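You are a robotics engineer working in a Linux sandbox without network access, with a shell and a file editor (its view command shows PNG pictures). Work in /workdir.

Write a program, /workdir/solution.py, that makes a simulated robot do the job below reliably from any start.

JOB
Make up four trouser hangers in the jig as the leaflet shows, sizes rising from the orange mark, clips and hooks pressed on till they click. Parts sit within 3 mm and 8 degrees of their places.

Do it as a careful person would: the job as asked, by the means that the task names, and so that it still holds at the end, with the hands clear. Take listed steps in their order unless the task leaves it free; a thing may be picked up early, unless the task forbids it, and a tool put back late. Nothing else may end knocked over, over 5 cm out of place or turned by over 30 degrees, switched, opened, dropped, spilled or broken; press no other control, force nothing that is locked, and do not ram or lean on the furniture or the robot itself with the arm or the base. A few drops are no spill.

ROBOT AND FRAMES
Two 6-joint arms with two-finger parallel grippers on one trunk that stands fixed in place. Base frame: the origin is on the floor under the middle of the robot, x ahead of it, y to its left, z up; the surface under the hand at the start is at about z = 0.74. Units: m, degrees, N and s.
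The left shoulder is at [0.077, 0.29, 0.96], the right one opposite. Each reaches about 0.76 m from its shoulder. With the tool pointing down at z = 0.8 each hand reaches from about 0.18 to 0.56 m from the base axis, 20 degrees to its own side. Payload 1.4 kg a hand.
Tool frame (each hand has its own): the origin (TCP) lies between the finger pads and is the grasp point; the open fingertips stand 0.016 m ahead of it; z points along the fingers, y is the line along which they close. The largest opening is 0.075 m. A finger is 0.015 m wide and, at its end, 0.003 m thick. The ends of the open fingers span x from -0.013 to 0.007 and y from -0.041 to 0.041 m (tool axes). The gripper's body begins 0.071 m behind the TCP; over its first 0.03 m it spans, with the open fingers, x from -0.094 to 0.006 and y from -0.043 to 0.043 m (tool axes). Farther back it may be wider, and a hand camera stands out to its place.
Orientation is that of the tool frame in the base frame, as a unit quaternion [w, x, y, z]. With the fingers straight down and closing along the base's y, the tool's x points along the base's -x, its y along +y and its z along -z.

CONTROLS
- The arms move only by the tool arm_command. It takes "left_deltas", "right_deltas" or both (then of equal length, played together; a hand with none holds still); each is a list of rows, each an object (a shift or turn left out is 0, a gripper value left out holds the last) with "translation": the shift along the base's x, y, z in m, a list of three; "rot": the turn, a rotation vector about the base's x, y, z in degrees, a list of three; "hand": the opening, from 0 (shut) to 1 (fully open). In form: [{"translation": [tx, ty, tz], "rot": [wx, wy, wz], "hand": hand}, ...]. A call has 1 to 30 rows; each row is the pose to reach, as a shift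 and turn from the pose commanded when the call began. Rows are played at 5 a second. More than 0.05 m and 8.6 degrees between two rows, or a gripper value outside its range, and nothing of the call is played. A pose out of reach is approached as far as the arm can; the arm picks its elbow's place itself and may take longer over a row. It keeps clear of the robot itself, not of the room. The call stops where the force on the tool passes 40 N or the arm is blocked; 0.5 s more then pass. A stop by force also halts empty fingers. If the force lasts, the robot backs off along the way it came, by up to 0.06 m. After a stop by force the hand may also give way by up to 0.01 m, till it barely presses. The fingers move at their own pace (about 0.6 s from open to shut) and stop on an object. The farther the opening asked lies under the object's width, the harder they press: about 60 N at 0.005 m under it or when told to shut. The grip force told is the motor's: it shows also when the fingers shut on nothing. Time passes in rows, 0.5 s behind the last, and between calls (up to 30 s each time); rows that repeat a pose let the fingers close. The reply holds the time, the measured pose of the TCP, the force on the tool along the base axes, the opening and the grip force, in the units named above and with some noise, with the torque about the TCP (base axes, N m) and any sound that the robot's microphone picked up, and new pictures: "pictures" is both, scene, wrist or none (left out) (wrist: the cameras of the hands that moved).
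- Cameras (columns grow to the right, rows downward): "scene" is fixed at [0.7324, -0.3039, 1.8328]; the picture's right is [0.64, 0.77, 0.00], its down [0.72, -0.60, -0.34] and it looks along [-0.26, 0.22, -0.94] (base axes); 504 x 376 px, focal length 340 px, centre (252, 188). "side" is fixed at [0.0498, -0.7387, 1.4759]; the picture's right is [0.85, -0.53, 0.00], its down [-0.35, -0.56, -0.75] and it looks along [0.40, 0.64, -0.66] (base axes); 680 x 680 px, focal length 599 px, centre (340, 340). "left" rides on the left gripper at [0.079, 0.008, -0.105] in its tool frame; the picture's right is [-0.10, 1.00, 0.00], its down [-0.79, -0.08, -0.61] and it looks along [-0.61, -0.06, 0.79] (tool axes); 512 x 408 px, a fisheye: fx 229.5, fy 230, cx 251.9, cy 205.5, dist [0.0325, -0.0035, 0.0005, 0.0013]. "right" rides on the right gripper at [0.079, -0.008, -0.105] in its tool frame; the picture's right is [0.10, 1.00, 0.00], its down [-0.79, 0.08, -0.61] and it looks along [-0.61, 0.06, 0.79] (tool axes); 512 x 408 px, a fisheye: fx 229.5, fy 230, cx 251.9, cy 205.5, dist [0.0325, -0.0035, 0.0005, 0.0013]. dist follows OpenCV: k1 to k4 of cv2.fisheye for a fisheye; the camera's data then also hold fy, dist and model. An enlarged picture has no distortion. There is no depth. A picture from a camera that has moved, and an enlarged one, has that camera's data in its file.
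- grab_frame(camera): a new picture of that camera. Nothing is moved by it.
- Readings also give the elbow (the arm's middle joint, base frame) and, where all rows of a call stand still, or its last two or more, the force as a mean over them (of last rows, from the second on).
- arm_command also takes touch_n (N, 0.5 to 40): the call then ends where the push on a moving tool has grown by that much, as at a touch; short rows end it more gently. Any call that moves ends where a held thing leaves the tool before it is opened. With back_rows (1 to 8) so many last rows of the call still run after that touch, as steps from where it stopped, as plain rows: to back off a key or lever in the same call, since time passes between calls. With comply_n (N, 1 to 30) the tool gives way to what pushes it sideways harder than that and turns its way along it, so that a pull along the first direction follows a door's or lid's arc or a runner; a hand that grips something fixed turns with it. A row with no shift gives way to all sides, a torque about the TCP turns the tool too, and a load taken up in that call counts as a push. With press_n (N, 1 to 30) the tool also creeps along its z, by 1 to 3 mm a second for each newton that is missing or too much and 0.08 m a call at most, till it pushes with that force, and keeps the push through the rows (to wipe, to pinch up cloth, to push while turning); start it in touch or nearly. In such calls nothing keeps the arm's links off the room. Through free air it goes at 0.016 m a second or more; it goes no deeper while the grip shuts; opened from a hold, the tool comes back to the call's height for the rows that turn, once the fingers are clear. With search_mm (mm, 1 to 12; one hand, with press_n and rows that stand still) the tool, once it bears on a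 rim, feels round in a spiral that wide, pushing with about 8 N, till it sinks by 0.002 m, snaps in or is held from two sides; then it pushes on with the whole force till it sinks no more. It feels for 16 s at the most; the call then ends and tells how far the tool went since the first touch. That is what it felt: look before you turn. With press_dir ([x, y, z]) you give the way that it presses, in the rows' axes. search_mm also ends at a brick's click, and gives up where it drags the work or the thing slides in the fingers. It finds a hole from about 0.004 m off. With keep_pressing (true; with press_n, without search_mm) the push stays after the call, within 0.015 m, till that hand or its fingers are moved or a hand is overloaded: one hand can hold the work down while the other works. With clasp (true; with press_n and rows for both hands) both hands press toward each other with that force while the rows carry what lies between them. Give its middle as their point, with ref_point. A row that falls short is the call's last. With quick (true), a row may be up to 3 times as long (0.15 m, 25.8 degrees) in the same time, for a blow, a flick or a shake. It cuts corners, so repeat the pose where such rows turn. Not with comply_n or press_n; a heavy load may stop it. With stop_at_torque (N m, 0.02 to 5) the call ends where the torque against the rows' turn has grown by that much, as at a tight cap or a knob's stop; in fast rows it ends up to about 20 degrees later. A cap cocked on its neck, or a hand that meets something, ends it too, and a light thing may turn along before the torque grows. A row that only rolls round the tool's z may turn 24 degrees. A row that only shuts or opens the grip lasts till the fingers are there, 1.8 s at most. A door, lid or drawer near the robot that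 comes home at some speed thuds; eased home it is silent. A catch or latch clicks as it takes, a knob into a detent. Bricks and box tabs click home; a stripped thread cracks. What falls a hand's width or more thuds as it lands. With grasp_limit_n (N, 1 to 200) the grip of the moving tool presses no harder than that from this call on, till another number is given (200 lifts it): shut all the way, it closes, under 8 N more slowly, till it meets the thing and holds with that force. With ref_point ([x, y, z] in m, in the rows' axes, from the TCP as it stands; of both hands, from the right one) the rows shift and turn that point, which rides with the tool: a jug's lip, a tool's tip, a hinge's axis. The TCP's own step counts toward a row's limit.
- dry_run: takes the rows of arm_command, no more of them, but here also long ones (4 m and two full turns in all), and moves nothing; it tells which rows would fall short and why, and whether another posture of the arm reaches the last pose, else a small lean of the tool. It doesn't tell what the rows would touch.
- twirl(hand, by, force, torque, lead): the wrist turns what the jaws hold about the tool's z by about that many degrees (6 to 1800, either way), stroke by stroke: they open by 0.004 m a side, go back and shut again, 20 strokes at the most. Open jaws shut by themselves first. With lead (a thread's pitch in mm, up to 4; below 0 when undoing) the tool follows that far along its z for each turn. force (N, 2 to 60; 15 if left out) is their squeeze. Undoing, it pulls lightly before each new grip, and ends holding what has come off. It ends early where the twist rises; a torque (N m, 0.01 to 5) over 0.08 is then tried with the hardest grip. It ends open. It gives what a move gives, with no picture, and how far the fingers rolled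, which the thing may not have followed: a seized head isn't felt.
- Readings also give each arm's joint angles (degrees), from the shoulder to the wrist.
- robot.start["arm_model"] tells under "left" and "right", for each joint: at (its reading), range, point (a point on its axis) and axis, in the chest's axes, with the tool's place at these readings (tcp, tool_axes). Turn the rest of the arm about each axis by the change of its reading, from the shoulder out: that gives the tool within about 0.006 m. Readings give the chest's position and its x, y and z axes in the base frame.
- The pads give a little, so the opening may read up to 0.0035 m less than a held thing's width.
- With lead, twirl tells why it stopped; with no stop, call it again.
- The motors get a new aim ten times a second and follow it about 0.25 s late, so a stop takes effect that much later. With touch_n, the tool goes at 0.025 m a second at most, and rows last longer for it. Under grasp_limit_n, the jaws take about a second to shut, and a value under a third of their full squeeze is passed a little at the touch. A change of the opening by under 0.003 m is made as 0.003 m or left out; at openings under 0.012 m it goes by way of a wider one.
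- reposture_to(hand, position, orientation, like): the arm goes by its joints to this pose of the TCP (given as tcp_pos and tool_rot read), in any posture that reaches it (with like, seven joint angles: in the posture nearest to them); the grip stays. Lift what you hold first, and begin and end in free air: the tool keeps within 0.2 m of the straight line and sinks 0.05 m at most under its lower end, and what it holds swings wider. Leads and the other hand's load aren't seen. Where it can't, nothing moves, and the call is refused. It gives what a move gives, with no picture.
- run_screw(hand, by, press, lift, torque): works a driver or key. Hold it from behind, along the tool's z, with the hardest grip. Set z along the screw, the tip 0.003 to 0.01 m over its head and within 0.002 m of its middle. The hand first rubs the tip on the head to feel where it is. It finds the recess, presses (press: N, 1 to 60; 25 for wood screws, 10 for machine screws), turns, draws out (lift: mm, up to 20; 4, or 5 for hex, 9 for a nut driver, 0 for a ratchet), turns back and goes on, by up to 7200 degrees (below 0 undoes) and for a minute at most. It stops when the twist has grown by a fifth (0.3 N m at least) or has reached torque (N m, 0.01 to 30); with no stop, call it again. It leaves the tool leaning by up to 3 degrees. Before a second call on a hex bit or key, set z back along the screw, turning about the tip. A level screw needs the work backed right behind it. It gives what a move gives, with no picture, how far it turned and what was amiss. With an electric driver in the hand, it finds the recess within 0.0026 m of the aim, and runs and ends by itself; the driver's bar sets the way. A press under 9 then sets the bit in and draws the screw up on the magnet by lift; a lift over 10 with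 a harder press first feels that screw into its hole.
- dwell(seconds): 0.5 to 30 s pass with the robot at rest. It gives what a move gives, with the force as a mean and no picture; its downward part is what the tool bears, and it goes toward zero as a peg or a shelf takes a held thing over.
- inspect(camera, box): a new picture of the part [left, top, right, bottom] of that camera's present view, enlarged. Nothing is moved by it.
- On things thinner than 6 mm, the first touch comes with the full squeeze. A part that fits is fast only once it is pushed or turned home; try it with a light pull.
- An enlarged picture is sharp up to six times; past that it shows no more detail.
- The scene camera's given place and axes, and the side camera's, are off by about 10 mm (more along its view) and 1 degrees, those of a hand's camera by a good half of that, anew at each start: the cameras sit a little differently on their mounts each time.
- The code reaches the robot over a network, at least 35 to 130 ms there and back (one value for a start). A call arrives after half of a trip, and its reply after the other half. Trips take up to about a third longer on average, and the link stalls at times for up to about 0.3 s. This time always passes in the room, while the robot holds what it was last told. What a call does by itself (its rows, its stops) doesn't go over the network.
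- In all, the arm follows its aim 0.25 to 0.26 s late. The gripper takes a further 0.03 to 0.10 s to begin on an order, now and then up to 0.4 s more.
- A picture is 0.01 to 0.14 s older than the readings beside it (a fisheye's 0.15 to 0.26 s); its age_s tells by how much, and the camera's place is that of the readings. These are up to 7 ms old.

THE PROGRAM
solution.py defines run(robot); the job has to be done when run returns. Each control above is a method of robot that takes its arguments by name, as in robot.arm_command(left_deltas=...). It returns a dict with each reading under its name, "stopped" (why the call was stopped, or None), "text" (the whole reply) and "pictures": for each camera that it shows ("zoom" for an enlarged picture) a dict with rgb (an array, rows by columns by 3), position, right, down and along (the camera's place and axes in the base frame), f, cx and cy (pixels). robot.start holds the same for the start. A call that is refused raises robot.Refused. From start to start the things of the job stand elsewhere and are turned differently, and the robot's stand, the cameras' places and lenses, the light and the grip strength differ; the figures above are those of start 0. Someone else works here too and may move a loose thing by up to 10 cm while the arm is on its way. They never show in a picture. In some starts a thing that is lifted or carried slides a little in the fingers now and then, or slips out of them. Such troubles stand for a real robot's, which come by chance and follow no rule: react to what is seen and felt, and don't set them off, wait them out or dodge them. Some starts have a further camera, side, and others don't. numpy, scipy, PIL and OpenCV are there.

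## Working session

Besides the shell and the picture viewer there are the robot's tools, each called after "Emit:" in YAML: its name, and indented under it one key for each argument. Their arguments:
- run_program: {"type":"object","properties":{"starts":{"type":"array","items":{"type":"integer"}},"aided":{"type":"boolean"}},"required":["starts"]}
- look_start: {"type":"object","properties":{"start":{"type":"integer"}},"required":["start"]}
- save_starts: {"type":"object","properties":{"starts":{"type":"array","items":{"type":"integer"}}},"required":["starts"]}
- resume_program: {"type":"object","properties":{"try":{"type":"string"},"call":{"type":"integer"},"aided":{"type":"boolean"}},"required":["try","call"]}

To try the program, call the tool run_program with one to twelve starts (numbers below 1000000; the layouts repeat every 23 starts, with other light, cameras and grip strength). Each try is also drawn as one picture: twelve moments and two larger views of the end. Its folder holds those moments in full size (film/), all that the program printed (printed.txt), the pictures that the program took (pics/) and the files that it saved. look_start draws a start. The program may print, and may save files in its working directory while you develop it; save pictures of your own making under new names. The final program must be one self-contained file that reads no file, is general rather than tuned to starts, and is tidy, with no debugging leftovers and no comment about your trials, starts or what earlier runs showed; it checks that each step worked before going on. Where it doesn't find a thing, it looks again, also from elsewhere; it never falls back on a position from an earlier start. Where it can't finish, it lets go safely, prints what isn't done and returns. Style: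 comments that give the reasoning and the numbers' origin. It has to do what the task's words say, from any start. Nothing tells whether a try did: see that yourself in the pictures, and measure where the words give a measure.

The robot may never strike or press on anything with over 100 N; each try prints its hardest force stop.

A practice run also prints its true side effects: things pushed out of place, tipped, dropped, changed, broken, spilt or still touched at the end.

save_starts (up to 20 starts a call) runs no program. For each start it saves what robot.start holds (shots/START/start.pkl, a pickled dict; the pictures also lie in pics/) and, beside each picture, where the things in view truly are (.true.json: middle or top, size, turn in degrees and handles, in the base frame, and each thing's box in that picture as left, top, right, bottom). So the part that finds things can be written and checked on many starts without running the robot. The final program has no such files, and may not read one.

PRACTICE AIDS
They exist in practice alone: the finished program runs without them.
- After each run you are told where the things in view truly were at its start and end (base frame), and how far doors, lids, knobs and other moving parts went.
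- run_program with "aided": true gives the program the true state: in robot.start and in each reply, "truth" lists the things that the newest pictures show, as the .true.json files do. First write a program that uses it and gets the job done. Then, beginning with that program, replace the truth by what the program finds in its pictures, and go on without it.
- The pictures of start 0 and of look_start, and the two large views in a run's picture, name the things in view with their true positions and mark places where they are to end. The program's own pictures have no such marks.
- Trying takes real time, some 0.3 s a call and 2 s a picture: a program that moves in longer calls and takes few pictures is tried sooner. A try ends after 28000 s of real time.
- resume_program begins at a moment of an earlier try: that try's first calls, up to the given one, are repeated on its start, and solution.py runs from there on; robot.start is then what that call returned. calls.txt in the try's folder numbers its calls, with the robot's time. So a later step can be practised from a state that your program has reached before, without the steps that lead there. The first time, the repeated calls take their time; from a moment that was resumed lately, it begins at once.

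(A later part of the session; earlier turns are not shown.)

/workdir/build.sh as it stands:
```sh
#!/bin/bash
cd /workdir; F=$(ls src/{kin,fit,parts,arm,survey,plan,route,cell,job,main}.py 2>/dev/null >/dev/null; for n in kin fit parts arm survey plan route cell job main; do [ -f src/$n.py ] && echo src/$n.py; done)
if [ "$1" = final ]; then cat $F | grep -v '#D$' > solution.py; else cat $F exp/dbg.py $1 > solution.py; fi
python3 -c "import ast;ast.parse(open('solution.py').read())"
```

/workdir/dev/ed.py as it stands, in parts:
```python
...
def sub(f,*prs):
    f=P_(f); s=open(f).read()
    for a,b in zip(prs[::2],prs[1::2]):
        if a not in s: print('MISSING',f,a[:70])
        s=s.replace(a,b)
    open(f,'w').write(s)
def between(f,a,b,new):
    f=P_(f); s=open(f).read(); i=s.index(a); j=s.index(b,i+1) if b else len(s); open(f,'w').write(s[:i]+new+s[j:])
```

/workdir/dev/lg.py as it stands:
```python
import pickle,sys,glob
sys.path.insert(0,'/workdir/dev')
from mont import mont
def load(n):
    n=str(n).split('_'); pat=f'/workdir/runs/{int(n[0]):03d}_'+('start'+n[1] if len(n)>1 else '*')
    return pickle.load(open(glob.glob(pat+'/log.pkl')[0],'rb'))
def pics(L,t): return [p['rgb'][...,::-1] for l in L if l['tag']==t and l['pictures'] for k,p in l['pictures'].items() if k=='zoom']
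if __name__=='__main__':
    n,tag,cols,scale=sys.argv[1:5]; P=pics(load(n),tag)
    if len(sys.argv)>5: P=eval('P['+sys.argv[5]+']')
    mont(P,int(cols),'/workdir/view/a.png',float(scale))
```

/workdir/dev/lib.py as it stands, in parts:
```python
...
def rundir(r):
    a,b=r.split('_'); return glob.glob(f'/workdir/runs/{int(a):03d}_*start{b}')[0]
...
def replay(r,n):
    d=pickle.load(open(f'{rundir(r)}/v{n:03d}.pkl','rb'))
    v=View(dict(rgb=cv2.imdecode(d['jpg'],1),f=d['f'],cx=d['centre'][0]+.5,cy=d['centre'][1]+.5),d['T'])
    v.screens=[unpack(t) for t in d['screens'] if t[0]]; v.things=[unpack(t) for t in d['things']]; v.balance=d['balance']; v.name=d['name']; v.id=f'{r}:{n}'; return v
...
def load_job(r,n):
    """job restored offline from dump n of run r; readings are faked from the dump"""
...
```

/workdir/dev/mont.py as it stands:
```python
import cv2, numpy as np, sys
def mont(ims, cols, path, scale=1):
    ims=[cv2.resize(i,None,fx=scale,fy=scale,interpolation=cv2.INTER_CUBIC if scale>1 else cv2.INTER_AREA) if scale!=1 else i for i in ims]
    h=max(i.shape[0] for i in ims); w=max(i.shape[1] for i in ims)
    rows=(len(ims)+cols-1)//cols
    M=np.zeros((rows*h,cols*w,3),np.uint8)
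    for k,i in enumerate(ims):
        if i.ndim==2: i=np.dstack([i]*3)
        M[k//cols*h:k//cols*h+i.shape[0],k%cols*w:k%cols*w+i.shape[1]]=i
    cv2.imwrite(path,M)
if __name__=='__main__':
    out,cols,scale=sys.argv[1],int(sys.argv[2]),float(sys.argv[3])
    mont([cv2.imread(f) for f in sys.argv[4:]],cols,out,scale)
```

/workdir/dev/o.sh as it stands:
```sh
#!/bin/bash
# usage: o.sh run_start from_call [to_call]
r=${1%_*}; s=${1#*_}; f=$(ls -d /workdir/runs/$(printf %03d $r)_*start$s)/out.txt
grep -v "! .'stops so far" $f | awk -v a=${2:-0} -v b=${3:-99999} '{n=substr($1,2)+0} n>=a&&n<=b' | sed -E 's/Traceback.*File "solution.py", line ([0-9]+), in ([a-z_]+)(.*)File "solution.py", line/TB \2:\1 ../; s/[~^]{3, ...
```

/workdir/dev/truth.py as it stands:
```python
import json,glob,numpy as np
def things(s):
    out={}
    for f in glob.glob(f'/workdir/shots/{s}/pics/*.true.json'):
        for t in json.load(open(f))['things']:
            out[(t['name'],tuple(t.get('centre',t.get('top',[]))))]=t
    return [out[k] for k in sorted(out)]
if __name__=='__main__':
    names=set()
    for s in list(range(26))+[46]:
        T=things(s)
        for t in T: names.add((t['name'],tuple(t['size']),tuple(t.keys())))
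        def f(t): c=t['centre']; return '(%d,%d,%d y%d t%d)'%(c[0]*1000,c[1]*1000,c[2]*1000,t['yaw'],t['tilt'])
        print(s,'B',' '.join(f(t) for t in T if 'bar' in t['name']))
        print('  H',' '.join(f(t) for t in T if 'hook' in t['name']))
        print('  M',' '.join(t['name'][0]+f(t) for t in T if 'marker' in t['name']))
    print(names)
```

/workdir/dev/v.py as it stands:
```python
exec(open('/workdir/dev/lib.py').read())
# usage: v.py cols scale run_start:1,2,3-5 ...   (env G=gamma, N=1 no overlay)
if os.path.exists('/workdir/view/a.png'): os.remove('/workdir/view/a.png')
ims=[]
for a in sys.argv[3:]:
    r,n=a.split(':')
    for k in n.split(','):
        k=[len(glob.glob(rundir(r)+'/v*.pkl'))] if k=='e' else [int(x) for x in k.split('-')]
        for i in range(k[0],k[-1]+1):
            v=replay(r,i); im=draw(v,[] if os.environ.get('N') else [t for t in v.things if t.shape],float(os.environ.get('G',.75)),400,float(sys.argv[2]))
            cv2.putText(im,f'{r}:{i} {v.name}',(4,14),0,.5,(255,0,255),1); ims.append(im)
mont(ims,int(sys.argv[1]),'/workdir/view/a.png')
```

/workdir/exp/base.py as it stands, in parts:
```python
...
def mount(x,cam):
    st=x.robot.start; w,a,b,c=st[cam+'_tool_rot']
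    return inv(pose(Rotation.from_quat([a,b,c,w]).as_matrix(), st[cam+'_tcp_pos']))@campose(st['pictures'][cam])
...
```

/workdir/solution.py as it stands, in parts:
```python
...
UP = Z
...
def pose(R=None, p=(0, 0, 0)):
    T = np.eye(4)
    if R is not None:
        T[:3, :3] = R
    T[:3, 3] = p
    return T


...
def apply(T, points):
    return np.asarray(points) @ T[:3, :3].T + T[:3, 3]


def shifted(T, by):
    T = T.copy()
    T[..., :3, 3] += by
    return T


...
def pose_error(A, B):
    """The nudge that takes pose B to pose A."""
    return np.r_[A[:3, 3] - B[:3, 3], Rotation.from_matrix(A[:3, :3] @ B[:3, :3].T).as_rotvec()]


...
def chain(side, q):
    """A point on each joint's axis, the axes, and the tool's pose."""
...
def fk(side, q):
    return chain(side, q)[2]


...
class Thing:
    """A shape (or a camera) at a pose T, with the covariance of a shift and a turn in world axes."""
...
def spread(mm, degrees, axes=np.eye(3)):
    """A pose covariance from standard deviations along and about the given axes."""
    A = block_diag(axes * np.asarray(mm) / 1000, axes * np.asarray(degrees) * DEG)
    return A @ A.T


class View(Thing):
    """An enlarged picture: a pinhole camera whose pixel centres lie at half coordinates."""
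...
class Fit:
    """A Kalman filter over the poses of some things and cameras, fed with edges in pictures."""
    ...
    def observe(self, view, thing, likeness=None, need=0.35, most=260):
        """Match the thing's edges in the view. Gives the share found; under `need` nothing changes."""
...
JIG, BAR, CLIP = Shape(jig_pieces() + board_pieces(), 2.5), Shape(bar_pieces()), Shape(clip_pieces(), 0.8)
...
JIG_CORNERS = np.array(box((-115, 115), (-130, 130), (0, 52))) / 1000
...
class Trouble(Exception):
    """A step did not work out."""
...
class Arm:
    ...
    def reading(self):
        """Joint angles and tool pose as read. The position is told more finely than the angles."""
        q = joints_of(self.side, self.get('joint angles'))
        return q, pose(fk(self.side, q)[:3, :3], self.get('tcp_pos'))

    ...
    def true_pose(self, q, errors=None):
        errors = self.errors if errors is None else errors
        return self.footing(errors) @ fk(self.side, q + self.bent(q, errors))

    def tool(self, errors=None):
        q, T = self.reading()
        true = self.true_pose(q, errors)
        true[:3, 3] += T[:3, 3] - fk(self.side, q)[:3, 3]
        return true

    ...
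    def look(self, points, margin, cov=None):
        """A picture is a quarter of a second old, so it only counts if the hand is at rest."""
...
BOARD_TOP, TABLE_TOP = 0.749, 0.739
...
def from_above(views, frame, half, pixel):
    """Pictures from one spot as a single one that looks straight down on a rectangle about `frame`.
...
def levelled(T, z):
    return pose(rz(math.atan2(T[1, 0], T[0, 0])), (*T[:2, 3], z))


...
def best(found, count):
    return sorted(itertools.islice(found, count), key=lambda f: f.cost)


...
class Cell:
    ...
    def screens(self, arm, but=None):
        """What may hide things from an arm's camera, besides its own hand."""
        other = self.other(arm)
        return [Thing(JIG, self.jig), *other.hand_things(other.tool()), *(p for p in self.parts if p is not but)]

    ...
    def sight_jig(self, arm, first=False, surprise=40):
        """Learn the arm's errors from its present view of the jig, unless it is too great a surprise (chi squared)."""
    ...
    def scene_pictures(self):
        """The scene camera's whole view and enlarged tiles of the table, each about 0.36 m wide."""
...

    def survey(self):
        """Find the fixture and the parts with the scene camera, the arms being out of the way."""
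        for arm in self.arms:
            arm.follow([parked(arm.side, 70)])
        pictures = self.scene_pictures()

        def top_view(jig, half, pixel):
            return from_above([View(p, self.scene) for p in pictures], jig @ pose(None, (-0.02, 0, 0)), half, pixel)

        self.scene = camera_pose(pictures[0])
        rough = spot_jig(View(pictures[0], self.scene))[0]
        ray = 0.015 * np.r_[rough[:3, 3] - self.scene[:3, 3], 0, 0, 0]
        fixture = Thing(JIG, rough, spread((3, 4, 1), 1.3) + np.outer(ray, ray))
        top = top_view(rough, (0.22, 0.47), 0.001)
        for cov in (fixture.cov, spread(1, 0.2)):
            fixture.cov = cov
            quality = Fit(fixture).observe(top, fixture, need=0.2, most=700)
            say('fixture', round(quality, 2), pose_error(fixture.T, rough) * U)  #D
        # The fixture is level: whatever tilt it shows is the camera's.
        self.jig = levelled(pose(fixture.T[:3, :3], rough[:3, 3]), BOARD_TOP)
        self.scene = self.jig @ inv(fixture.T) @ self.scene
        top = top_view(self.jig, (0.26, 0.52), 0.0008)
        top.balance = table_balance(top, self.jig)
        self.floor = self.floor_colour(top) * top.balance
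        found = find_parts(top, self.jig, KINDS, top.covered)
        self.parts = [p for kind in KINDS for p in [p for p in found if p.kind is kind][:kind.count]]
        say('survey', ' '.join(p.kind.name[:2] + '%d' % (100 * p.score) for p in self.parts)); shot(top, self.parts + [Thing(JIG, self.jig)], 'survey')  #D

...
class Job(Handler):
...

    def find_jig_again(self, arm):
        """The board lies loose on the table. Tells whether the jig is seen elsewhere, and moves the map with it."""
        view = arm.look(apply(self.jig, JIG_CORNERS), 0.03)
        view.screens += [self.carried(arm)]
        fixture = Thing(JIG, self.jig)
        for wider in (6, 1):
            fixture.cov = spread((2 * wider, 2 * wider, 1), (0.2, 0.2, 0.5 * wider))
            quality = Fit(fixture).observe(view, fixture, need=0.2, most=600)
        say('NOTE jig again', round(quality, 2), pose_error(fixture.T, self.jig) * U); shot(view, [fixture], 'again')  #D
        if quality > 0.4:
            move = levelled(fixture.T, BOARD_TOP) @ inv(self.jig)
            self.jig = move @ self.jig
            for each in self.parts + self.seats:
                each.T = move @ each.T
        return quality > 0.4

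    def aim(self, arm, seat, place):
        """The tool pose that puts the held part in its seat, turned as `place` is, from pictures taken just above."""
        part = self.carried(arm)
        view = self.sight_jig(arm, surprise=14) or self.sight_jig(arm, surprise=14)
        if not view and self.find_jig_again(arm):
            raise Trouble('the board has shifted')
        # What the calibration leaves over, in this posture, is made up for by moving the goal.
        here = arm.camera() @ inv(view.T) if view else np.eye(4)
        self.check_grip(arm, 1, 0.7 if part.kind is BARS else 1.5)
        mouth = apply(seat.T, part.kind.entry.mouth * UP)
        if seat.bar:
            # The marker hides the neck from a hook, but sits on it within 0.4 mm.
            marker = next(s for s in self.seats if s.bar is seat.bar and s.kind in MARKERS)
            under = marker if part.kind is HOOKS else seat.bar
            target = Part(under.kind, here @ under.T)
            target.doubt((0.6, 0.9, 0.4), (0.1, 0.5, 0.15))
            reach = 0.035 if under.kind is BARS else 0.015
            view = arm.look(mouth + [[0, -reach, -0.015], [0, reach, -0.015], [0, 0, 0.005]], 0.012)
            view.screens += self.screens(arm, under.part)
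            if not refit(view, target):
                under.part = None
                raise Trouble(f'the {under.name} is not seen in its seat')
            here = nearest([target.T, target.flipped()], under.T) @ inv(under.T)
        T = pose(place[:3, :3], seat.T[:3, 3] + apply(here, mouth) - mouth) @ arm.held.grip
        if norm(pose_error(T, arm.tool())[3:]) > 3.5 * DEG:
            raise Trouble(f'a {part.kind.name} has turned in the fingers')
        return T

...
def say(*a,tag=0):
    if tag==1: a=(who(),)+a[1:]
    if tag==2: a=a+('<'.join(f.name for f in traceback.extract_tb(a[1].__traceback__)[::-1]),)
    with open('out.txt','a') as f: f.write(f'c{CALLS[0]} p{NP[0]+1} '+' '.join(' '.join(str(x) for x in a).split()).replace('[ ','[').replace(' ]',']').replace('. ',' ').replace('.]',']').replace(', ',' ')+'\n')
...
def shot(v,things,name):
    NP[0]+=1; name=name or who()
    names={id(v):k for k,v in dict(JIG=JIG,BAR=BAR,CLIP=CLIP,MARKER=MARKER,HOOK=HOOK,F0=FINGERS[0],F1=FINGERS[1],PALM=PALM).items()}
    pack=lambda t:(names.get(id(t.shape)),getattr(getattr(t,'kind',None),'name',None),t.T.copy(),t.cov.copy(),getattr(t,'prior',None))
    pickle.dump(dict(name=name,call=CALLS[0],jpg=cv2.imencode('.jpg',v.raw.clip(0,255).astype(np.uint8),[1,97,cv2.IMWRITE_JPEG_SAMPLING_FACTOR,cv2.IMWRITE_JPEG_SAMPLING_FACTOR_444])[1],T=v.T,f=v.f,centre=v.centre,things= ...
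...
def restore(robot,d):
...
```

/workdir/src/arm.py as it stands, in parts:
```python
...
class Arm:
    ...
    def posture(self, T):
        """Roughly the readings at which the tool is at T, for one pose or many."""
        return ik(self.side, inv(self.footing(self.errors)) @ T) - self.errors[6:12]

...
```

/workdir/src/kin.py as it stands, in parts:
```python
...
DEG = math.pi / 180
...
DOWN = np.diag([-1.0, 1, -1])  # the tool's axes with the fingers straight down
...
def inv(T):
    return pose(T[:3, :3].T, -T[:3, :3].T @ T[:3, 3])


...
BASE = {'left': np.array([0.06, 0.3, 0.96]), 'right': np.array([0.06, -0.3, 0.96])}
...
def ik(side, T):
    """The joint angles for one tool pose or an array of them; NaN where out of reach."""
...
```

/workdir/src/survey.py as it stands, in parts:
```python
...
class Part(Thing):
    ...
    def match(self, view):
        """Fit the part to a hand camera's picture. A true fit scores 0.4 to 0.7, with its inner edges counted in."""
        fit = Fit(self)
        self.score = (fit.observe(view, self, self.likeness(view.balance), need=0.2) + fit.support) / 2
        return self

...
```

```bash
cd /workdir/dev && cat > tel.py <<'E'
from lib import *
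import re
rows=[]
for d in sorted(glob.glob('/workdir/runs/03[1-5]_*')):
    r=os.path.basename(d).replace('start','').lstrip('0')
    ds=sorted(glob.glob(d+'/d*.pkl'))
    if not ds or not os.path.exists(d+'/out.txt'): continue
    try: job,seat=load_job(r,int(ds[-1][-8:-4]))
    except Exception as e: print(r,e); continue
    for line in open(d+'/out.txt'):
        m=re.match(r'c(\d+) p(\d+) jig (left|right) ([\d.]+) \[(.*)\] (\d+)',line)
        if m and int(m[1])>60:
            dd=pickle.load(open(f'{d}/v{int(m[2]):03d}.pkl','rb')); a=job.arms[m[3]=='right']
            T=(dd['things'][0][4][2] if dd['things'][0][4] else dd['T'])@inv(a.mount()); q=a.posture(T)/DEG
            rows.append((q[2],r,int(m[2]),m[3],float(m[4]),m[5],int(m[6]),q.round().tolist()))
rows.sort(key=lambda x:np.nan_to_num(x[0]))
print(len(rows))
for x in rows[:34]: print(round(x[0],1),*x[1:])
E
python3 tel.py
```

```text
644
25.9 34_139 190 left 0.63 -2.8 -0.9 -0.1 -0 0.2 -0.1 5 [-3.0, 74.0, 26.0, 70.0, 39.0, -106.0]
26.8 35_179 170 right 0.18 0 0 0 0 0 0 0 [20.0, 71.0, 27.0, 65.0, -32.0, 109.0]
26.8 35_179 171 right 0.17 0 0 0 0 0 0 0 [20.0, 71.0, 27.0, 65.0, -32.0, 109.0]
26.8 31_109 88 left 0.85 -0.5 -0.3 -2.1 0.1 -0 0.1 2 [-40.0, 69.0, 27.0, 48.0, -22.0, -33.0]
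27.5 35_163 62 left 0.77 -2.1 -0.3 -0.8 -0.2 0.1 -0.4 5 [-22.0, 68.0, 28.0, 55.0, -11.0, -18.0]
27.7 34_139 180 left 0.61 -3.2 -0.2 -2.2 0.1 0.5 -0 12 [-5.0, 71.0, 28.0, 71.0, 28.0, -109.0]
27.7 33_116 49 left 0.64 -1.3 1.1 -1.3 0.2 0.2 0 4 [-5.0, 72.0, 28.0, 82.0, 35.0, -87.0]
27.7 33_116 41 left 0.64 -2.3 -0.8 -1.8 0 0.2 -0.3 7 [-5.0, 71.0, 28.0, 82.0, 33.0, -87.0]
28.3 31_109 84 left 0.84 -4.7 2.1 -2.6 0.2 0.1 -0.2 20 [-41.0, 68.0, 28.0, 49.0, -23.0, -33.0]
28.3 31_109 85 left 0.84 -4.5 2.1 -2.5 0.2 0.1 -0.2 18 [-41.0, 68.0, 28.0, 49.0, -23.0, -33.0]
28.6 35_163 138 right 0.49 -2.1 -1.5 2.3 0.4 -0.6 0.2 12 [30.0, 68.0, 29.0, 42.0, 1.0, 5.0]
28.7 34_139 176 left 0.61 -1.9 2 -0.7 0.2 0.1 0.1 5 [-7.0, 69.0, 29.0, 70.0, 24.0, -112.0]
30.0 35_163 134 right 0.46 -2.7 -1.1 0.7 0.1 -0.3 0 6 [30.0, 69.0, 30.0, 42.0, 1.0, 5.0]
30.1 31_110 75 right 0.69 -1.1 -1.3 -1 -0.1 -0.2 0.1 2 [49.0, 64.0, 30.0, 75.0, 6.0, 47.0]
30.5 34_150 115 left 0.77 -2.1 1.7 -1.8 0.3 0.6 -0.2 13 [-36.0, 63.0, 31.0, 65.0, -9.0, -31.0]
31.4 34_152 177 right 0.56 -0 -1 -0.6 -0.1 -0 -0 1 [22.0, 69.0, 31.0, 76.0, -29.0, 99.0]
31.4 34_138 22 left 0.73 2.2 -0.9 6.4 -0.8 -1.2 -0 30 [-30.0, 72.0, 31.0, 36.0, 2.0, 3.0]
31.4 34_138 23 left 0.67 -4.1 2.6 -2 0.2 0.4 0 12 [-30.0, 72.0, 31.0, 36.0, 2.0, 3.0]
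31.6 31_122 49 left 0.73 -0.3 0.4 -1.5 -0.1 0.2 -0.2 2 [-37.0, 64.0, 32.0, 75.0, -10.0, -39.0]
32.6 34_139 184 left 0.64 -0.9 -1 0.3 0 -0 -0 1 [-5.0, 69.0, 33.0, 66.0, 34.0, -109.0]
32.7 35_178 86 left 0.85 -2.7 0.2 -1.8 0.1 0.1 -0.2 7 [-41.0, 66.0, 33.0, 46.0, -23.0, -33.0]
33.4 35_163 25 left 0.76 -1 0.3 0.6 -0 0 -0.1 1 [-26.0, 68.0, 33.0, 42.0, 4.0, 4.0]
33.8 31_123 89 left 0.77 -1.1 -1 -0.8 0.1 0 -0.2 2 [-35.0, 65.0, 34.0, 51.0, -20.0, -30.0]
33.9 35_164 163 right 0.54 0.7 -1.1 -0.2 0.3 0.2 -0.2 2 [55.0, 68.0, 34.0, 76.0, 28.0, -97.0]
34.2 31_130 163 right 0.72 -0.9 -0.4 -1 -0.1 -0 -0 1 [10.0, 68.0, 34.0, 74.0, -30.0, 101.0]
34.5 34_150 119 left 0.8 -0.7 0.3 -0.9 0.3 0.2 -0 2 [-35.0, 60.0, 34.0, 62.0, -6.0, -31.0]
34.9 35_166 113 left 0.72 -0.3 0.1 -1.2 -0.1 -0.1 -0.1 1 [-59.0, 64.0, 35.0, 59.0, -32.0, -49.0]
35.0 35_166 131 left 0.7 -1.1 0.8 -0.7 0.1 -0 -0.2 2 [-64.0, 62.0, 35.0, 76.0, -16.0, -59.0]
35.1 35_179 193 right 0.15 0 0 0 0 0 0 0 [20.0, 67.0, 35.0, 60.0, -32.0, 113.0]
35.1 35_179 194 right 0.19 0 0 0 0 0 0 0 [20.0, 67.0, 35.0, 60.0, -32.0, 113.0]
35.2 31_118 126 left 0.81 -0.1 0.6 -0.8 0.1 0.1 0.1 1 [-37.0, 62.0, 35.0, 75.0, -5.0, -39.0]
35.2 34_151 169 left 0.66 0.2 0.7 -0.7 0.1 0.2 -0 1 [-17.0, 68.0, 35.0, 69.0, 31.0, -113.0]
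35.5 34_151 125 right 0.5 -0.7 0.4 -0.2 -0 -0.2 0 1 [29.0, 67.0, 35.0, 37.0, 1.0, 4.0]
35.7 31_117 114 left 0.77 -2.2 -0.5 -1.6 -0 -0.3 -0.3 6 [-40.0, 66.0, 36.0, 45.0, -25.0, -29.0]
```

```bash
cd /workdir && cat dev/res.sh dev/ed.py; sed -n 1,60p src/survey.py; grep -n -B2 -A22 "^JIG\b\|^def jig_\|^WALLS" src/parts.py | head -60
```

```text
#!/bin/bash
# usage: res.sh dumpfile [exp/x.py | upto]  -> solution.py that goes on from that state
cd /workdir; if [[ "$2" == *.py ]]; then ./build.sh $2; else ./build.sh; echo "main=lambda r:resumed(r,${2:-20})" >> solution.py; fi
echo "import base64; STATE=pickle.loads(base64.b64decode('$(base64 -w0 $1)'))" >> solution.py
import sys; sys.tracebacklimit=0
def P_(f): return '/workdir/'+(f if '.' in f else f'src/{f}.py')
def sub(f,*prs):
    f=P_(f); s=open(f).read()
    for a,b in zip(prs[::2],prs[1::2]):
        if a not in s: print('MISSING',f,a[:70])
        s=s.replace(a,b)
    open(f,'w').write(s)
def between(f,a,b,new):
    f=P_(f); s=open(f).read(); i=s.index(a); j=s.index(b,i+1) if b else len(s); open(f,'w').write(s[:i]+new+s[j:])

# ---------------------------------------------------------------- finding things from above
BOARD_TOP, TABLE_TOP = 0.749, 0.739


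def ramp(value, zero, one):
    return np.clip((value - zero) / (one - zero), 0, 1)


def tints(rgb):
    """Log ratios red/green and green/blue, which light and shade leave alone."""
    logs = np.log(np.maximum(rgb, 0) + 6)
    return logs[..., 0] - logs[..., 1], logs[..., 1] - logs[..., 2]


def from_above(views, frame, half, pixel):
    """Pictures from one spot as a single one that looks straight down on a rectangle about `frame`.

    Rows run along the frame's x, columns along its y. Later pictures add detail to the first.
    """
    eye = apply(inv(frame), views[0].T[:3, 3])
    x, y = np.meshgrid(*(np.arange(-h, h, pixel) for h in half), indexing='ij')
    ground = apply(frame, np.dstack([x, y, np.zeros_like(x)]))
    image = None
    for view in views:
        pixels = view.project(ground)
        rgb, shown = view.sample(view.raw, pixels).astype(np.float32), view.inside(pixels, 0)
        if image is None:
            first, image, covered = rgb, rgb.copy(), shown
        elif shown.any():
            # Each picture has its own exposure: give it the broad light of the first.
            light = [cv2.blur(a * shown[..., None], (45, 45)) + 1e-3 for a in (first, rgb)]
            image[shown] = (rgb * light[0] / light[1])[shown]
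    cy, cx = (eye[:2] + half) / pixel + 0.5
    picture = {'rgb': image, 'f': eye[2] / pixel, 'cx': cx, 'cy': cy}
    top = View(picture, frame @ pose(np.array([[0, 1, 0], [1, 0, 0], [0, 0, -1]]), eye))
    top.ground, top.pixel, top.covered = ground, pixel, covered
    return top


def spot_jig(view):
    """Likely poses of the jig, best first: an orange strip at the edge of a dark square."""
    top = from_above([view], pose(None, (0.45, 0, BOARD_TOP)), (0.4, 0.5), 0.002)
    redness, light = tints(top.rgb)[0] * top.covered, np.log(top.rgb[..., 0] + 6)
    u, v = np.meshgrid(*[np.arange(-190, 191, 2)] * 2, indexing='ij')
    found = []
    for yaw in np.arange(-24, 25, 3) * DEG:
        x, y = u * math.cos(yaw) + v * math.sin(yaw), np.abs(v * math.cos(yaw) - u * math.sin(yaw))
        strip, square = np.maximum(np.abs(x + 108) - 7, y - 70), np.maximum(np.abs(x) - 115, y - 130)
        score = 0
        for image, weight, distance in ((redness, 1, strip), (light, -0.25, square)):
            inner, outer = distance < 0, (distance > 2) & (distance < 16)
            score += weight * cv2.filter2D(image, -1, (inner / inner.sum() - outer / outer.sum()).astype(np.float32))
        best = np.unravel_index(np.argmax(score), score.shape)
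        found.append((score[best], pose(rz(yaw), top.ground[best])))
    return [T for _, T in sorted(found, key=lambda f: -f[0])]


def levelled(T, z):
    return pose(rz(math.atan2(T[1, 0], T[0, 0])), (*T[:2, 3], z))
1-
2-# ---------------------------------------------------------------- the parts, in mm
3:def jig_pieces():
4-    pieces = [box((-115, 115), (-130, 130), (0, 4)), box((-115.2, -101), (-70, 70), (0, 4.3))]
5-    gaps = [-118.85, -90, -30, 30, 90, 118.85]
6-    for s in (-1, 1):
7-        pieces.append(box((-115, 115), (s * 110, s * 130), (4, 41)))
8-        pieces.append([(x, s * y, z) for x in (-115, 115)
9-                       for y, z in ((120.6, 41), (130, 41), (130, 52), (122.7, 52), (120.6, 48.6))])
10-        pieces += [box((a + 3.85, b - 3.85), (s * 110, s * 120.6), (41, 48.6))
11-                   + box((a + 5.85, b - 5.85), (s * 110, s * 120.6), (52,)) for a, b in zip(gaps, gaps[1:])]
12-    return pieces
13-
14-
15-SOCKETS = [(95, 187 + 66 * k) for k in range(4)]
16-PEGS = [(x, -190 - 62 * k) for x in (-55, -135) for k in range(4)]
17-
18-
19-def board_pieces():
20-    """The board that the jig is fixed to, with its holders for hooks, clips and bars."""
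21-    return ([box((-190, 150), (-430, 430), (-10, 0))]
22-            + [lathe([(r, 0), (r, z)], 16, at) for at in SOCKETS for r, z in ((7.8, 15.7), (2.6, 16))]
23-            + [box((x - 3, x + 3), (y - 12, y + 12), (0, 18)) for x, y in PEGS]
24-            + [box((x + s * 4.5, x + s * 9.5), (y - 5.5, y + 5.5), (0, 10))
25-               for x in range(-145, 12, 52) for y in (245, 335) for s in (-1, 1)])
--
71-
72-
73:JIG, BAR, CLIP = Shape(jig_pieces() + board_pieces(), 2.5), Shape(bar_pieces()), Shape(clip_pieces(), 0.8)
74-MARKER, HOOK = Shape(marker_pieces(), 0.7), Shape(hook_pieces(), fuzz=0.45)
75-# A clip's outline is nearly the same end for end: only its steel spring and its bridge tell which is the top.
76-CLIP.telltale = cKDTree(CLIP.points).query(CLIP.points * [1, 1, -1] + [0, 0, 0.056])[0] > 0.002
77-JIG_CORNERS = np.array(box((-115, 115), (-130, 130), (0, 52))) / 1000
78:WALLS = Shape([box((-115, 115), (s * 110, s * 130), (0, 50)) for s in (-1, 1)], 50)
79-FINGERS = [Shape(finger_pieces(s)) for s in (-1, 1)]
80-# The plate that the arms stand on, as it hides the table's near edge from the hand cameras.
81-PLATE = Shape([box((-100, 175), (-480, 480), (790, 862))], 50)
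82-PALM = Shape([box((-97, 7), (-44, 44), (-90, -64))], 6)
```

```bash
cd /workdir && python3 - <<'E'
exec(open('/workdir/dev/ed.py').read())
sub('cell','''    def survey(self):
''','''    def overview(self, pictures, jig, half, pixel):
        return from_above([View(p, self.scene) for p in pictures], jig @ pose(None, (-0.02, 0, 0)), half, pixel)

    def survey(self):
''','''        pictures = self.scene_pictures()

        def top_view(jig, half, pixel):
            return from_above([View(p, self.scene) for p in pictures], jig @ pose(None, (-0.02, 0, 0)), half, pixel)

''','''        pictures = self.scene_pictures()
''','top = top_view(rough,','top = self.overview(pictures, rough,','top = top_view(self.jig,','top = self.overview(pictures, self.jig,')
between('main','    def find_jig_again(self, arm):','    def aim(self','''    def follow_board(self):
        """The board lies loose on the table. Tells whether it has slid, and moves the map with it.

        The scene camera decides, as it shares none of the arms' errors.
        """
        top, fixture = self.overview(self.scene_pictures(), self.jig, (0.22, 0.47), 0.001), Thing(JIG, self.jig)
        for wider in (6, 1):
            fixture.cov = spread((2 * wider, 2 * wider, 0.1), (0.02, 0.02, 0.5 * wider))
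            quality = Fit(fixture).observe(top, fixture, need=0.15, most=700)
        say('NOTE jig again', round(quality, 2), pose_error(fixture.T, self.jig) * U); shot(top, [fixture], 'again')  #D
        move = levelled(fixture.T, BOARD_TOP) @ inv(self.jig)
        corners = apply(self.jig, JIG_CORNERS)
        if quality < 0.2 or norm(apply(move, corners) - corners, axis=1).max() < 0.002:
            return False
        self.jig = move @ self.jig
        for each in self.parts + self.seats:
            each.T = move @ each.T
        return True

''')
sub('main','''        if not view and self.find_jig_again(arm):
            raise Trouble('the board has shifted')
''','''        if not view and self.follow_board():
            raise Trouble('the board has slid')
        # With the board in its place, it is the arm that is farther off than usual.
        sighted = view = view or self.sight_jig(arm, surprise=30)
''','''                under.part = None
                raise Trouble(f'the {under.name} is not seen''','''                under.part = None if sighted else under.part
                raise Trouble(f'the {under.name} is not seen''')
E
cat > exp/elbow.py <<'E'
def wide(job,arm,tag):
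    r=job.link.read; q=arm.reading()[0]
    say(tag,'q',q/DEG,'tcp-fk',(np.array(r['right_tcp_pos'])-fk('right',q)[:3,3])*1000,'rot',Rotation.from_matrix(Rotation.from_quat(np.roll(r['right_tool_rot'],-1)).as_matrix()@fk('right',q)[:3,:3].T).as_rotvec()/DEG,'elbow',(np.array(r['right_elbow'])-chain('right',q)[0][2])*1000,'F',r['right_wrist_force'],r['right_wrist_torque'],'z',arm.tool()[:3,3]*1000)
    view=arm.look(apply(job.jig,JIG_CORNERS),0.03); view.screens+=job.screens(arm)[1:]; best=None; T0=view.T.copy()
    for e in (0,2,4,-2):
        view.T=arm.true_pose(q+np.array([0,0,e,0,0,0])*DEG)@arm.mount(); view.cov=spread(5,1.2); fx=Thing(JIG,job.jig)
        ql=Fit(view).observe(view,fx,most=600,need=.2)
        if not best or ql>best[0]: best=ql,view.T.copy()
    view.T=best[1]; say('   sight',round(best[0],2),pose_error(view.T,T0)*U); shot(view,[fx],'wide')
def main(robot):
    job=restore(robot,STATE); arm=job.arms[1]
    say('moved',job.follow_board()); say('moved',job.follow_board())
    wide(job,arm,'start')
    q0=arm.reading()[0]
    arm.line(shifted(arm.tool(),0.04*UP-0.012*X)); wide(job,arm,'up')
    for dx in (0.006,0.006,-0.006,-0.012,-0.02,0.02):
        try: arm.line(shifted(arm.tool(),dx*X))
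        except Trouble as t: say(t)
        wide(job,arm,f'dx{dx}')
    say('moved',job.follow_board())
E
dev/res.sh runs/035_start179/d0903.pkl exp/elbow.py; tail -c 300 solution.py | head -c 80
```

```text
B0sAhZRoCYeUUpQoSwFLA4WUaCSJQwzoE3E/AACAP3iTkD+UdJRidShLEUsATmgEaAdLAIWUaAmHlFKU
```

Emit:
resume_program:
  try: "035_start179"
  call: 904

```text
start 179: the program ran to its end; ended at 1603 s after 53 calls; force stops 1, the hardest at 40 N; side effects: th hook0 is still touched; picture: runs/036_start179/film.png
truly, at the start (base frame, m): hanger bar middle [0.335, 0.305, 0.768], turned -90.0 degrees; yellow size marker middle [0.572, -0.368, 0.757], turned -74.0 degrees; hanger bar middle [0.387, 0.305, 0.768], turned -90.0 degrees; green size marker middle [0.307, -0.274, 0.757], turned -125.0 degrees; hanger bar middle [0.246, 0.266, 0.75], turned 90.0 degrees; blue size marker middle [0.606, -0.299, 0.757], turned 12.0 degrees; hanger bar middle [0.491, 0.305, 0.768], turned -90.0 degrees; red size marker middle [0.368, -0.401, 0.757], turned 141.0 degrees; trouser clip middle [0.549, -0.206, 0.758], turned -69.0 degrees; trouser clip middle [0.293, 0.108, 0.757], turned -109.0 degrees; swivel hook middle [0.445, 0.235, 0.755], turned -47.0 degrees; trouser clip middle [0.306, -0.225, 0.758], turned 85.0 degrees; trouser clip middle [0.365, -0.334, 0.758], turned 79.0 degrees; swivel hook middle [0.613, 0.252, 0.755], turned -32.0 degrees; trouser clip middle [0.608, -0.142, 0.758], turned -7.0 degrees; trouser clip middle [0.33, -0.088, 0.758], turned -137.0 degrees
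truly, at the end (base frame, m): hanger bar middle [0.57, 0.015, 0.808], turned -90.0 degrees; yellow size marker middle [0.39, 0.016, 0.818], turned -74.0 degrees; hanger bar middle [0.509, 0.016, 0.808], turned -90.0 degrees; green size marker middle [0.449, 0.015, 0.818], turned 26.0 degrees; hanger bar middle [0.39, 0.016, 0.808], turned 90.0 degrees; blue size marker middle [0.509, 0.016, 0.818], turned 19.0 degrees; hanger bar middle [0.449, 0.015, 0.808], turned -90.0 degrees; red size marker middle [0.57, 0.016, 0.818], turned -102.0 degrees; trouser clip middle [0.57, 0.09, 0.795], turned -90.0 degrees; trouser clip middle [0.449, -0.06, 0.795], turned 90.0 degrees; swivel hook middle [0.541, 0.015, 0.906], turned -90.0 degrees; trouser clip middle [0.509, -0.059, 0.795], turned -90.0 degrees; trouser clip middle [0.39, 0.091, 0.795], turned -90.0 degrees; swivel hook middle [0.613, 0.252, 0.755], turned -32.0 degrees; trouser clip middle [0.39, -0.059, 0.795], turned -90.0 degrees; trouser clip middle [0.57, -0.06, 0.795], turned -90.0 degrees
```

```bash
cd /workdir && W=230 dev/o.sh 36_179 0; python3 dev/v.py 2 0.8 36_179:1,3
```

```text
c13 p1 NOTE jig again 0.45 [-5 -0.9 -0 -0 -0 0.1]
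c13 p2 moved True
c26 p2 NOTE jig again 0.45 [-0 -0 -0 -0 -0 0]
c26 p3 moved False
c26 p3 start q [20.2 71 26.9 64.3 -31.9 109.5] tcp-fk [0.4 -0.3 0.2] rot [0 0.1 -0.1] elbow [-0 -0.1 0.2] F [-3.4 -2.2 6.6] [-0.09 -0.01 -0.03] z [572.9 22.7 879.3]
c27 p3 sight 0.6 [-14 -7.3 -19.6 -2 2.8 -0.5]
c28 p4 up q [20.6 65 31.3 68.1 -30.7 110] tcp-fk [-0.3 0.3 0.3] rot [-0 -0.1 0.1] elbow [0.4 -0.2 0.3] F [2.4 0.5 0.2] [-0.02 0.01 -0.01] z [554.6 17.8 907.5]
c29 p4 sight 0.55 [-7.2 -4.5 -3.6 -0.2 0.2 -0.1]
c30 p5 ! ['stopped in (right hand): the force on the tool passed its limit at 40 N
c30 p5 the right arm was stopped (stopped in row 4 (right hand): the force on the tool passed its limit at 40 N (the readings are from after the stop); the commanded pose is now the measured one)
c30 p5 dx0.006 q [20.5 69.2 27.8 70.2 -30.7 109.9] tcp-fk [0 0.6 0.5] rot [0.1 -0.1 -0] elbow [0.1 0.6 0.4] F [-1.5 0.1 -1.7] [0.0 0.07 0.0] z [554.1 16.6 884.5]
c31 p5 sight 0.49 [-9.7 -2.1 4.1 0.2 -1.2 0.3]
c31 p6 a pose is out of reach
c31 p6 dx0.006 q [20.5 69.2 27.8 70.2 -30.7 109.9] tcp-fk [0 0.6 0.5] rot [0.1 -0.1 -0] elbow [0.1 0.6 0.4] F [-1.5 0.1 -1.7] [0.0 0.07 0.0] z [554.1 16.6 884.5]
c32 p6 sight 0.54 [-9.7 -4.8 -0.9 0.2 -0.5 -0.1]
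c33 p7 dx-0.006 q [20.7 63.6 37.6 64.5 -30.7 110] tcp-fk [-0.1 -0.2 -0.1] rot [-0 0.1 0] elbow [0.1 0.3 -0.3] F [2.5 0.5 -1.0] [0.06 -0.01 0.01] z [549.5 16.1 890.4]
c34 p7 sight 0.57 [-3.3 -3.1 -2.6 -0.2 0.3 -0.2]
c35 p8 dx-0.012 q [21.3 58.4 47.9 59.1 -30.7 110.6] tcp-fk [0.2 -0.3 -0.2] rot [-0.1 -0.1 -0.1] elbow [-0 0.1 -0.3] F [1.4 0.4 0.5] [0.0 -0.02 0.01] z [537.1 16.9 889]
c36 p8 sight 0.55 [-0.8 -2.3 -1.5 -0.2 0.2 -0.2]
c37 p9 dx-0.02 q [22.2 51.9 60 53 -30.4 111.6] tcp-fk [0.1 -0.2 -0.1] rot [0 -0.1 0] elbow [0.1 0.1 0] F [-0.5 0.5 0.4] [0.02 -0.02 0.02] z [516.8 16.7 889.2]
c38 p9 sight 0.55 [0.2 -1.7 -0.9 -0.1 0.2 -0.2]
c39 p10 dx0.02 q [21.4 58.1 47.9 58.8 -30.4 111] tcp-fk [-0.5 0.3 0.3] rot [0.1 0.1 -0] elbow [-0.2 -0.1 0.5] F [-1.9 -0.5 0.2] [0.0 -0.02 -0.01] z [537.7 18.2 892]
c40 p10 sight 0.55 [-1.9 -0.1 -0.8 -0.1 0.2 0.1]
c53 p11 NOTE jig again 0.45 [-0 -0.1 -0 -0 -0 0]
c53 p12 moved False
c53 p12 END real 1991 s cpu 7 s
```

View /workdir/runs/036_start179/film.png

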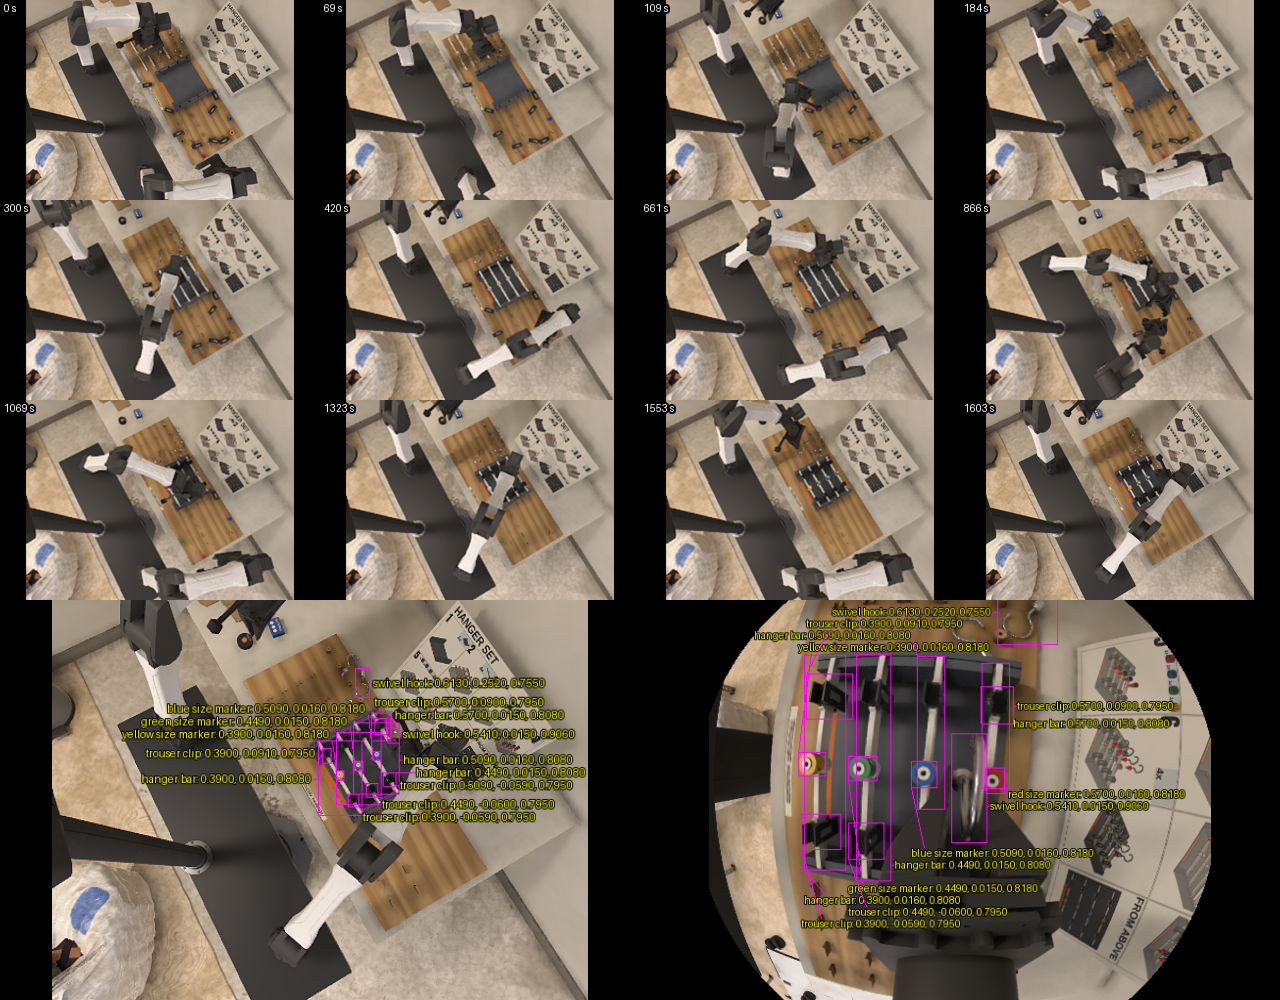

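```bash
cd /workdir/dev && cat > t179.py <<'E'
from lib import *
job,seat=load_job('35_179',896); a=job.arms[1]
def radius(T,side='right'):
    R=T[:3,:3]; w=T[:3,3]-R@[.044,0,.1663]-BASE[side]; h=math.atan2(w[1],w[0]); ah=math.cos(h)*R[0]+math.sin(h)*R[1]; p=math.atan2(ah[2],R[2,2])
    return 1000*(math.hypot(math.hypot(w[0],w[1])-.02-.074*math.sin(p),w[2]-.074*math.cos(p))-.264-math.hypot(.06,.245))
Q=[[20.2,71,26.9,64.3,-31.9,109.5],[20.6,65,31.3,68.1,-30.7,110],[20.5,69.2,27.8,70.2,-30.7,109.9],[20.5,69.2,27.8,70.2,-30.7,109.9],[20.7,63.6,37.6,64.5,-30.7,110],[21.3,58.4,47.9,59.1,-30.7,110.6],[22.2,51.9,60,53,-30.4,111.6],[21.4,58.1,47.9,58.8,-30.4,111]]
for n,q in zip(range(3,11),Q):
    v=replay('36_179',n); q=np.array(q)*DEG
    T=shifted(v.T@inv(a.mount()),[.006,-.0055,0]); M=shifted(a.true_pose(q),[.006,-.0055,0])
    print(n,'read r',round(radius(fk('right',q)),1),'model r',round(radius(M),1),'true r',round(radius(T),1),ik('right',T)/DEG)
for r,n in [('35_163',0),('35_164',0),('35_166',0),('35_168',0),('35_169',0),('35_176',0),('35_178',0),('35_179',0),('34_139',0),('34_138',0),('34_150',0),('31_109',0)]:
    ds=sorted(glob.glob(rundir(r)+'/d*.pkl')); job,_=load_job(r,int(ds[-1][-8:-4]))
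    print(r,job.jig[:2,3]*1000,[(a.errors[16:19]*1000).round().tolist() for a in job.arms],[round(radius(a.true_pose(q),a.side)-radius(fk(a.side,q),a.side),1) for a,q in zip(job.arms,np.array([[-30,68,30,50,0,0],[30,68,30,50,0,0]])*DEG)])
E
python3 t179.py; grep -n -A16 "^def awkwardness" ../src/plan.py; grep -n "ease(\|leeway(" ../src/plan.py ../src/route.py
```

```text
3 read r -3.4 model r 14.8 true r -1.0 [ 19.83  76.16  20.82  74.23 -29.65 110.64]
4 read r -6.0 model r 11.5 true r 2.6 [ 20.31    nan    nan    nan -29.25 110.94]
5 read r -3.9 model r 14.1 true r 5.4 [ 20.54    nan    nan    nan -29.07 110.68]
6 read r -3.9 model r 14.1 true r 2.8 [ 20.29    nan    nan    nan -29.28 110.91]
7 read r -11.1 model r 6.6 true r 2.0 [ 20.33    nan    nan    nan -29.25 110.92]
8 read r -22.7 model r -5.1 true r -7.1 [ 20.85  66.84  32.78  71.75 -29.21 111.51]
9 read r -41.4 model r -24.1 true r -24.7 [ 21.7   58.14  49.39  63.32 -29.05 112.4 ]
10 read r -22.7 model r -5.2 true r -6.9 [ 21.28  66.54  32.56  71.66 -29.01 111.95]
35_163 [538.53   8.96] [[0.0, 0.0, 1.0], [15.0, 2.0, -3.0]] [0.4, 12.8]
35_164 [426.91  62.55] [[1.0, 0.0, 0.0], [-8.0, -1.0, 4.0]] [0.6, -7.0]
35_166 [390.52 -87.86] [[0.0, -0.0, -0.0], [18.0, -6.0, 0.0]] [0.7, 12.0]
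35_168 [383.02 -89.78] [[1.0, -1.0, 0.0], [-2.0, -2.0, -1.0]] [1.1, -2.8]
35_169 [475.2   56.44] [[1.0, 0.0, -1.0], [-14.0, -3.0, 0.0]] [0.3, -13.3]
35_176 [477.51 -81.15] [[1.0, -1.0, -3.0], [-4.0, -2.0, -0.0]] [0.1, -4.4]
35_178 [466.66  17.97] [[1.0, 1.0, -4.0], [-5.0, 7.0, -1.0]] [-1.1, -1.2]
35_179 [478.8   22.04] [[2.0, 1.0, -3.0], [16.0, 0.0, -2.0]] [0.3, 12.7]
34_139 [523.44 123.78] [[-1.0, 1.0, -2.0], [-27.0, -4.0, -4.0]] [-1.3, -24.3]
34_138 [549.   -32.34] [[-1.0, 1.0, 0.0], [26.0, -6.0, -2.0]] [-1.1, 18.8]
34_150 [463.07  64.73] [[1.0, 0.0, -7.0], [-11.0, -3.0, -0.0]] [-0.7, -10.9]
31_109 [465.63  16.89] [[-1.0, -0.0, -1.0], [-5.0, 5.0, -0.0]] [-0.9, -1.9]
181:def awkwardness(arm, tools, least=3, entry=None):
182-    """The cost of working with the tool at these poses: least with level fingers and a slight lean.
183-
184-    With `entry` the work is to fit a part. At a lean of 53 degrees the hand camera is level with the fingertips and
185-    no longer sees into the jig.
186-    """
187-    ease = arm.ease(tools, shifted(tools, (entry.hover + 0.004 if entry else 0.04) * UP))
188-    lean = np.arctan2(-tools[..., 2, 0], -tools[..., 2, 2]) / DEG
189-    ahead = (tools[..., 0, :] @ HAND_CORNERS.T).min(-1)
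190-    cost = 5 * tools[..., 2, 1] ** 2 + ((lean - 15) / 50) ** 2 + strain(ease) + ramp(ahead, 0.19, 0.15)
191-    if entry:
192-        cost = np.where(lean < 58, cost + (np.maximum(np.abs(lean) - 28, 0) / 14) ** 2, np.inf)
193-    possible = (ease > least) & (np.abs(tools[..., 2, 1]) < 0.55) & (np.abs(lean - 20) < 65 - 3 * least)
194-    return np.where(possible, cost, np.inf)
195-
196-
197-def own_room(kind, grip, opening):
../src/plan.py:74:    return berth(arm.side, q) > 0.012 and berth(arm.side, aim) > 0.004 and leeway(aim) > -2
../src/plan.py:187:    ease = arm.ease(tools, shifted(tools, (entry.hover + 0.004 if entry else 0.04) * UP))
../src/plan.py:358:            ease = grasp.arm.ease(tools, backed(tools, 0.045))
```

```bash
cd /workdir/dev && ls ../runs/035_start163 | grep -v pkl; cat > tw.py <<'E'
from lib import *
jobs=[]
for d in sorted(glob.glob('/workdir/runs/0[23][0-9]_*')):
    r=os.path.basename(d).replace('start','').lstrip('0'); ds=sorted(glob.glob(d+'/d*.pkl'))
    if int(r.split('_')[0])<28 or len(ds)<15: continue
    try: job,_=load_job(r,int(ds[12][-8:-4])); job.arms[0].tool(); jobs.append((r,job))
    except Exception as e: pass
print(len(jobs))
def err(a,p):
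    q=ik(a.side,pose(DOWN,p)); return (a.true_pose(q)[:3,3]-fk(a.side,q)[:3,3])*1000
for x in (.25,.3,.35,.4,.45):
  for y in (0,.13,.3):
    o=[]
    for z in (.8,.9,1.0):
        D=np.array([err(j.arms[1],(x,-y,z))-err(j.arms[0],(x,y,z)) for _,j in jobs]); o.append(np.sqrt((D**2).mean(0)).round(1).tolist())
    print(x,y,o)
for r,j in jobs:
    if r in('35_179','35_163'): print(r,err(j.arms[0],(.3,.13,1)),err(j.arms[1],(.3,-.13,1)),err(j.arms[0],(.4,.13,.8)),err(j.arms[1],(.4,-.13,.8)))
E
python3 tw.py
```

```text
calls.txt
film.png
out.txt
printed.txt
solution.py
45
0.25 0 [[6.9, 14.3, 1.9], [7.1, 13.1, 2.1], [7.3, 12.0, 2.1]]
0.25 0.13 [[4.2, 10.9, 1.2], [4.4, 9.9, 1.5], [4.6, 9.0, 1.6]]
0.25 0.3 [[6.3, 3.2, 0.9], [5.9, 2.7, 1.1], [5.9, 2.9, 1.2]]
0.3 0 [[5.7, 13.3, 1.7], [5.9, 12.1, 1.8], [6.2, 11.0, 1.8]]
0.3 0.13 [[3.5, 9.8, 1.1], [3.7, 8.7, 1.2], [4.0, 7.9, 1.3]]
0.3 0.3 [[6.3, 3.1, 0.9], [6.0, 2.4, 0.9], [5.9, 2.4, 1.0]]
0.35 0 [[4.8, 12.4, 1.5], [5.0, 11.2, 1.6], [5.4, 10.1, 1.5]]
0.35 0.13 [[3.2, 9.0, 1.0], [3.3, 7.9, 1.1], [3.6, 7.0, 1.1]]
0.35 0.3 [[6.2, 3.1, 0.9], [5.9, 2.2, 0.8], [5.9, 1.9, 0.9]]
0.4 0 [[4.1, 11.7, 1.5], [4.4, 10.3, 1.5], [nan, nan, nan]]
0.4 0.13 [[3.0, 8.4, 1.0], [3.1, 7.2, 1.0], [3.4, 6.2, 1.0]]
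0.4 0.3 [[6.1, 3.2, 1.0], [5.9, 2.1, 0.9], [5.9, 1.6, 0.9]]
0.45 0 [[3.9, 10.8, 1.5], [nan, nan, nan], [nan, nan, nan]]
0.45 0.13 [[2.9, 7.9, 1.1], [3.1, 6.7, 1.1], [nan, nan, nan]]
0.45 0.3 [[6.1, 3.4, 1.1], [5.9, 2.3, 1.0], [6.0, 1.5, 1.0]]
35_163 [ 9.38 -8.48 -1.07] [  8.98 -11.23  -0.4 ] [ 9.24 -7.65 -0.75] [  7.78 -11.52   0.59]
35_179 [-5.25  9.21 -1.57] [-3.09 -7.06 -0.29] [-5.4  10.02 -0.41] [-4.32 -3.48  0.14]
```

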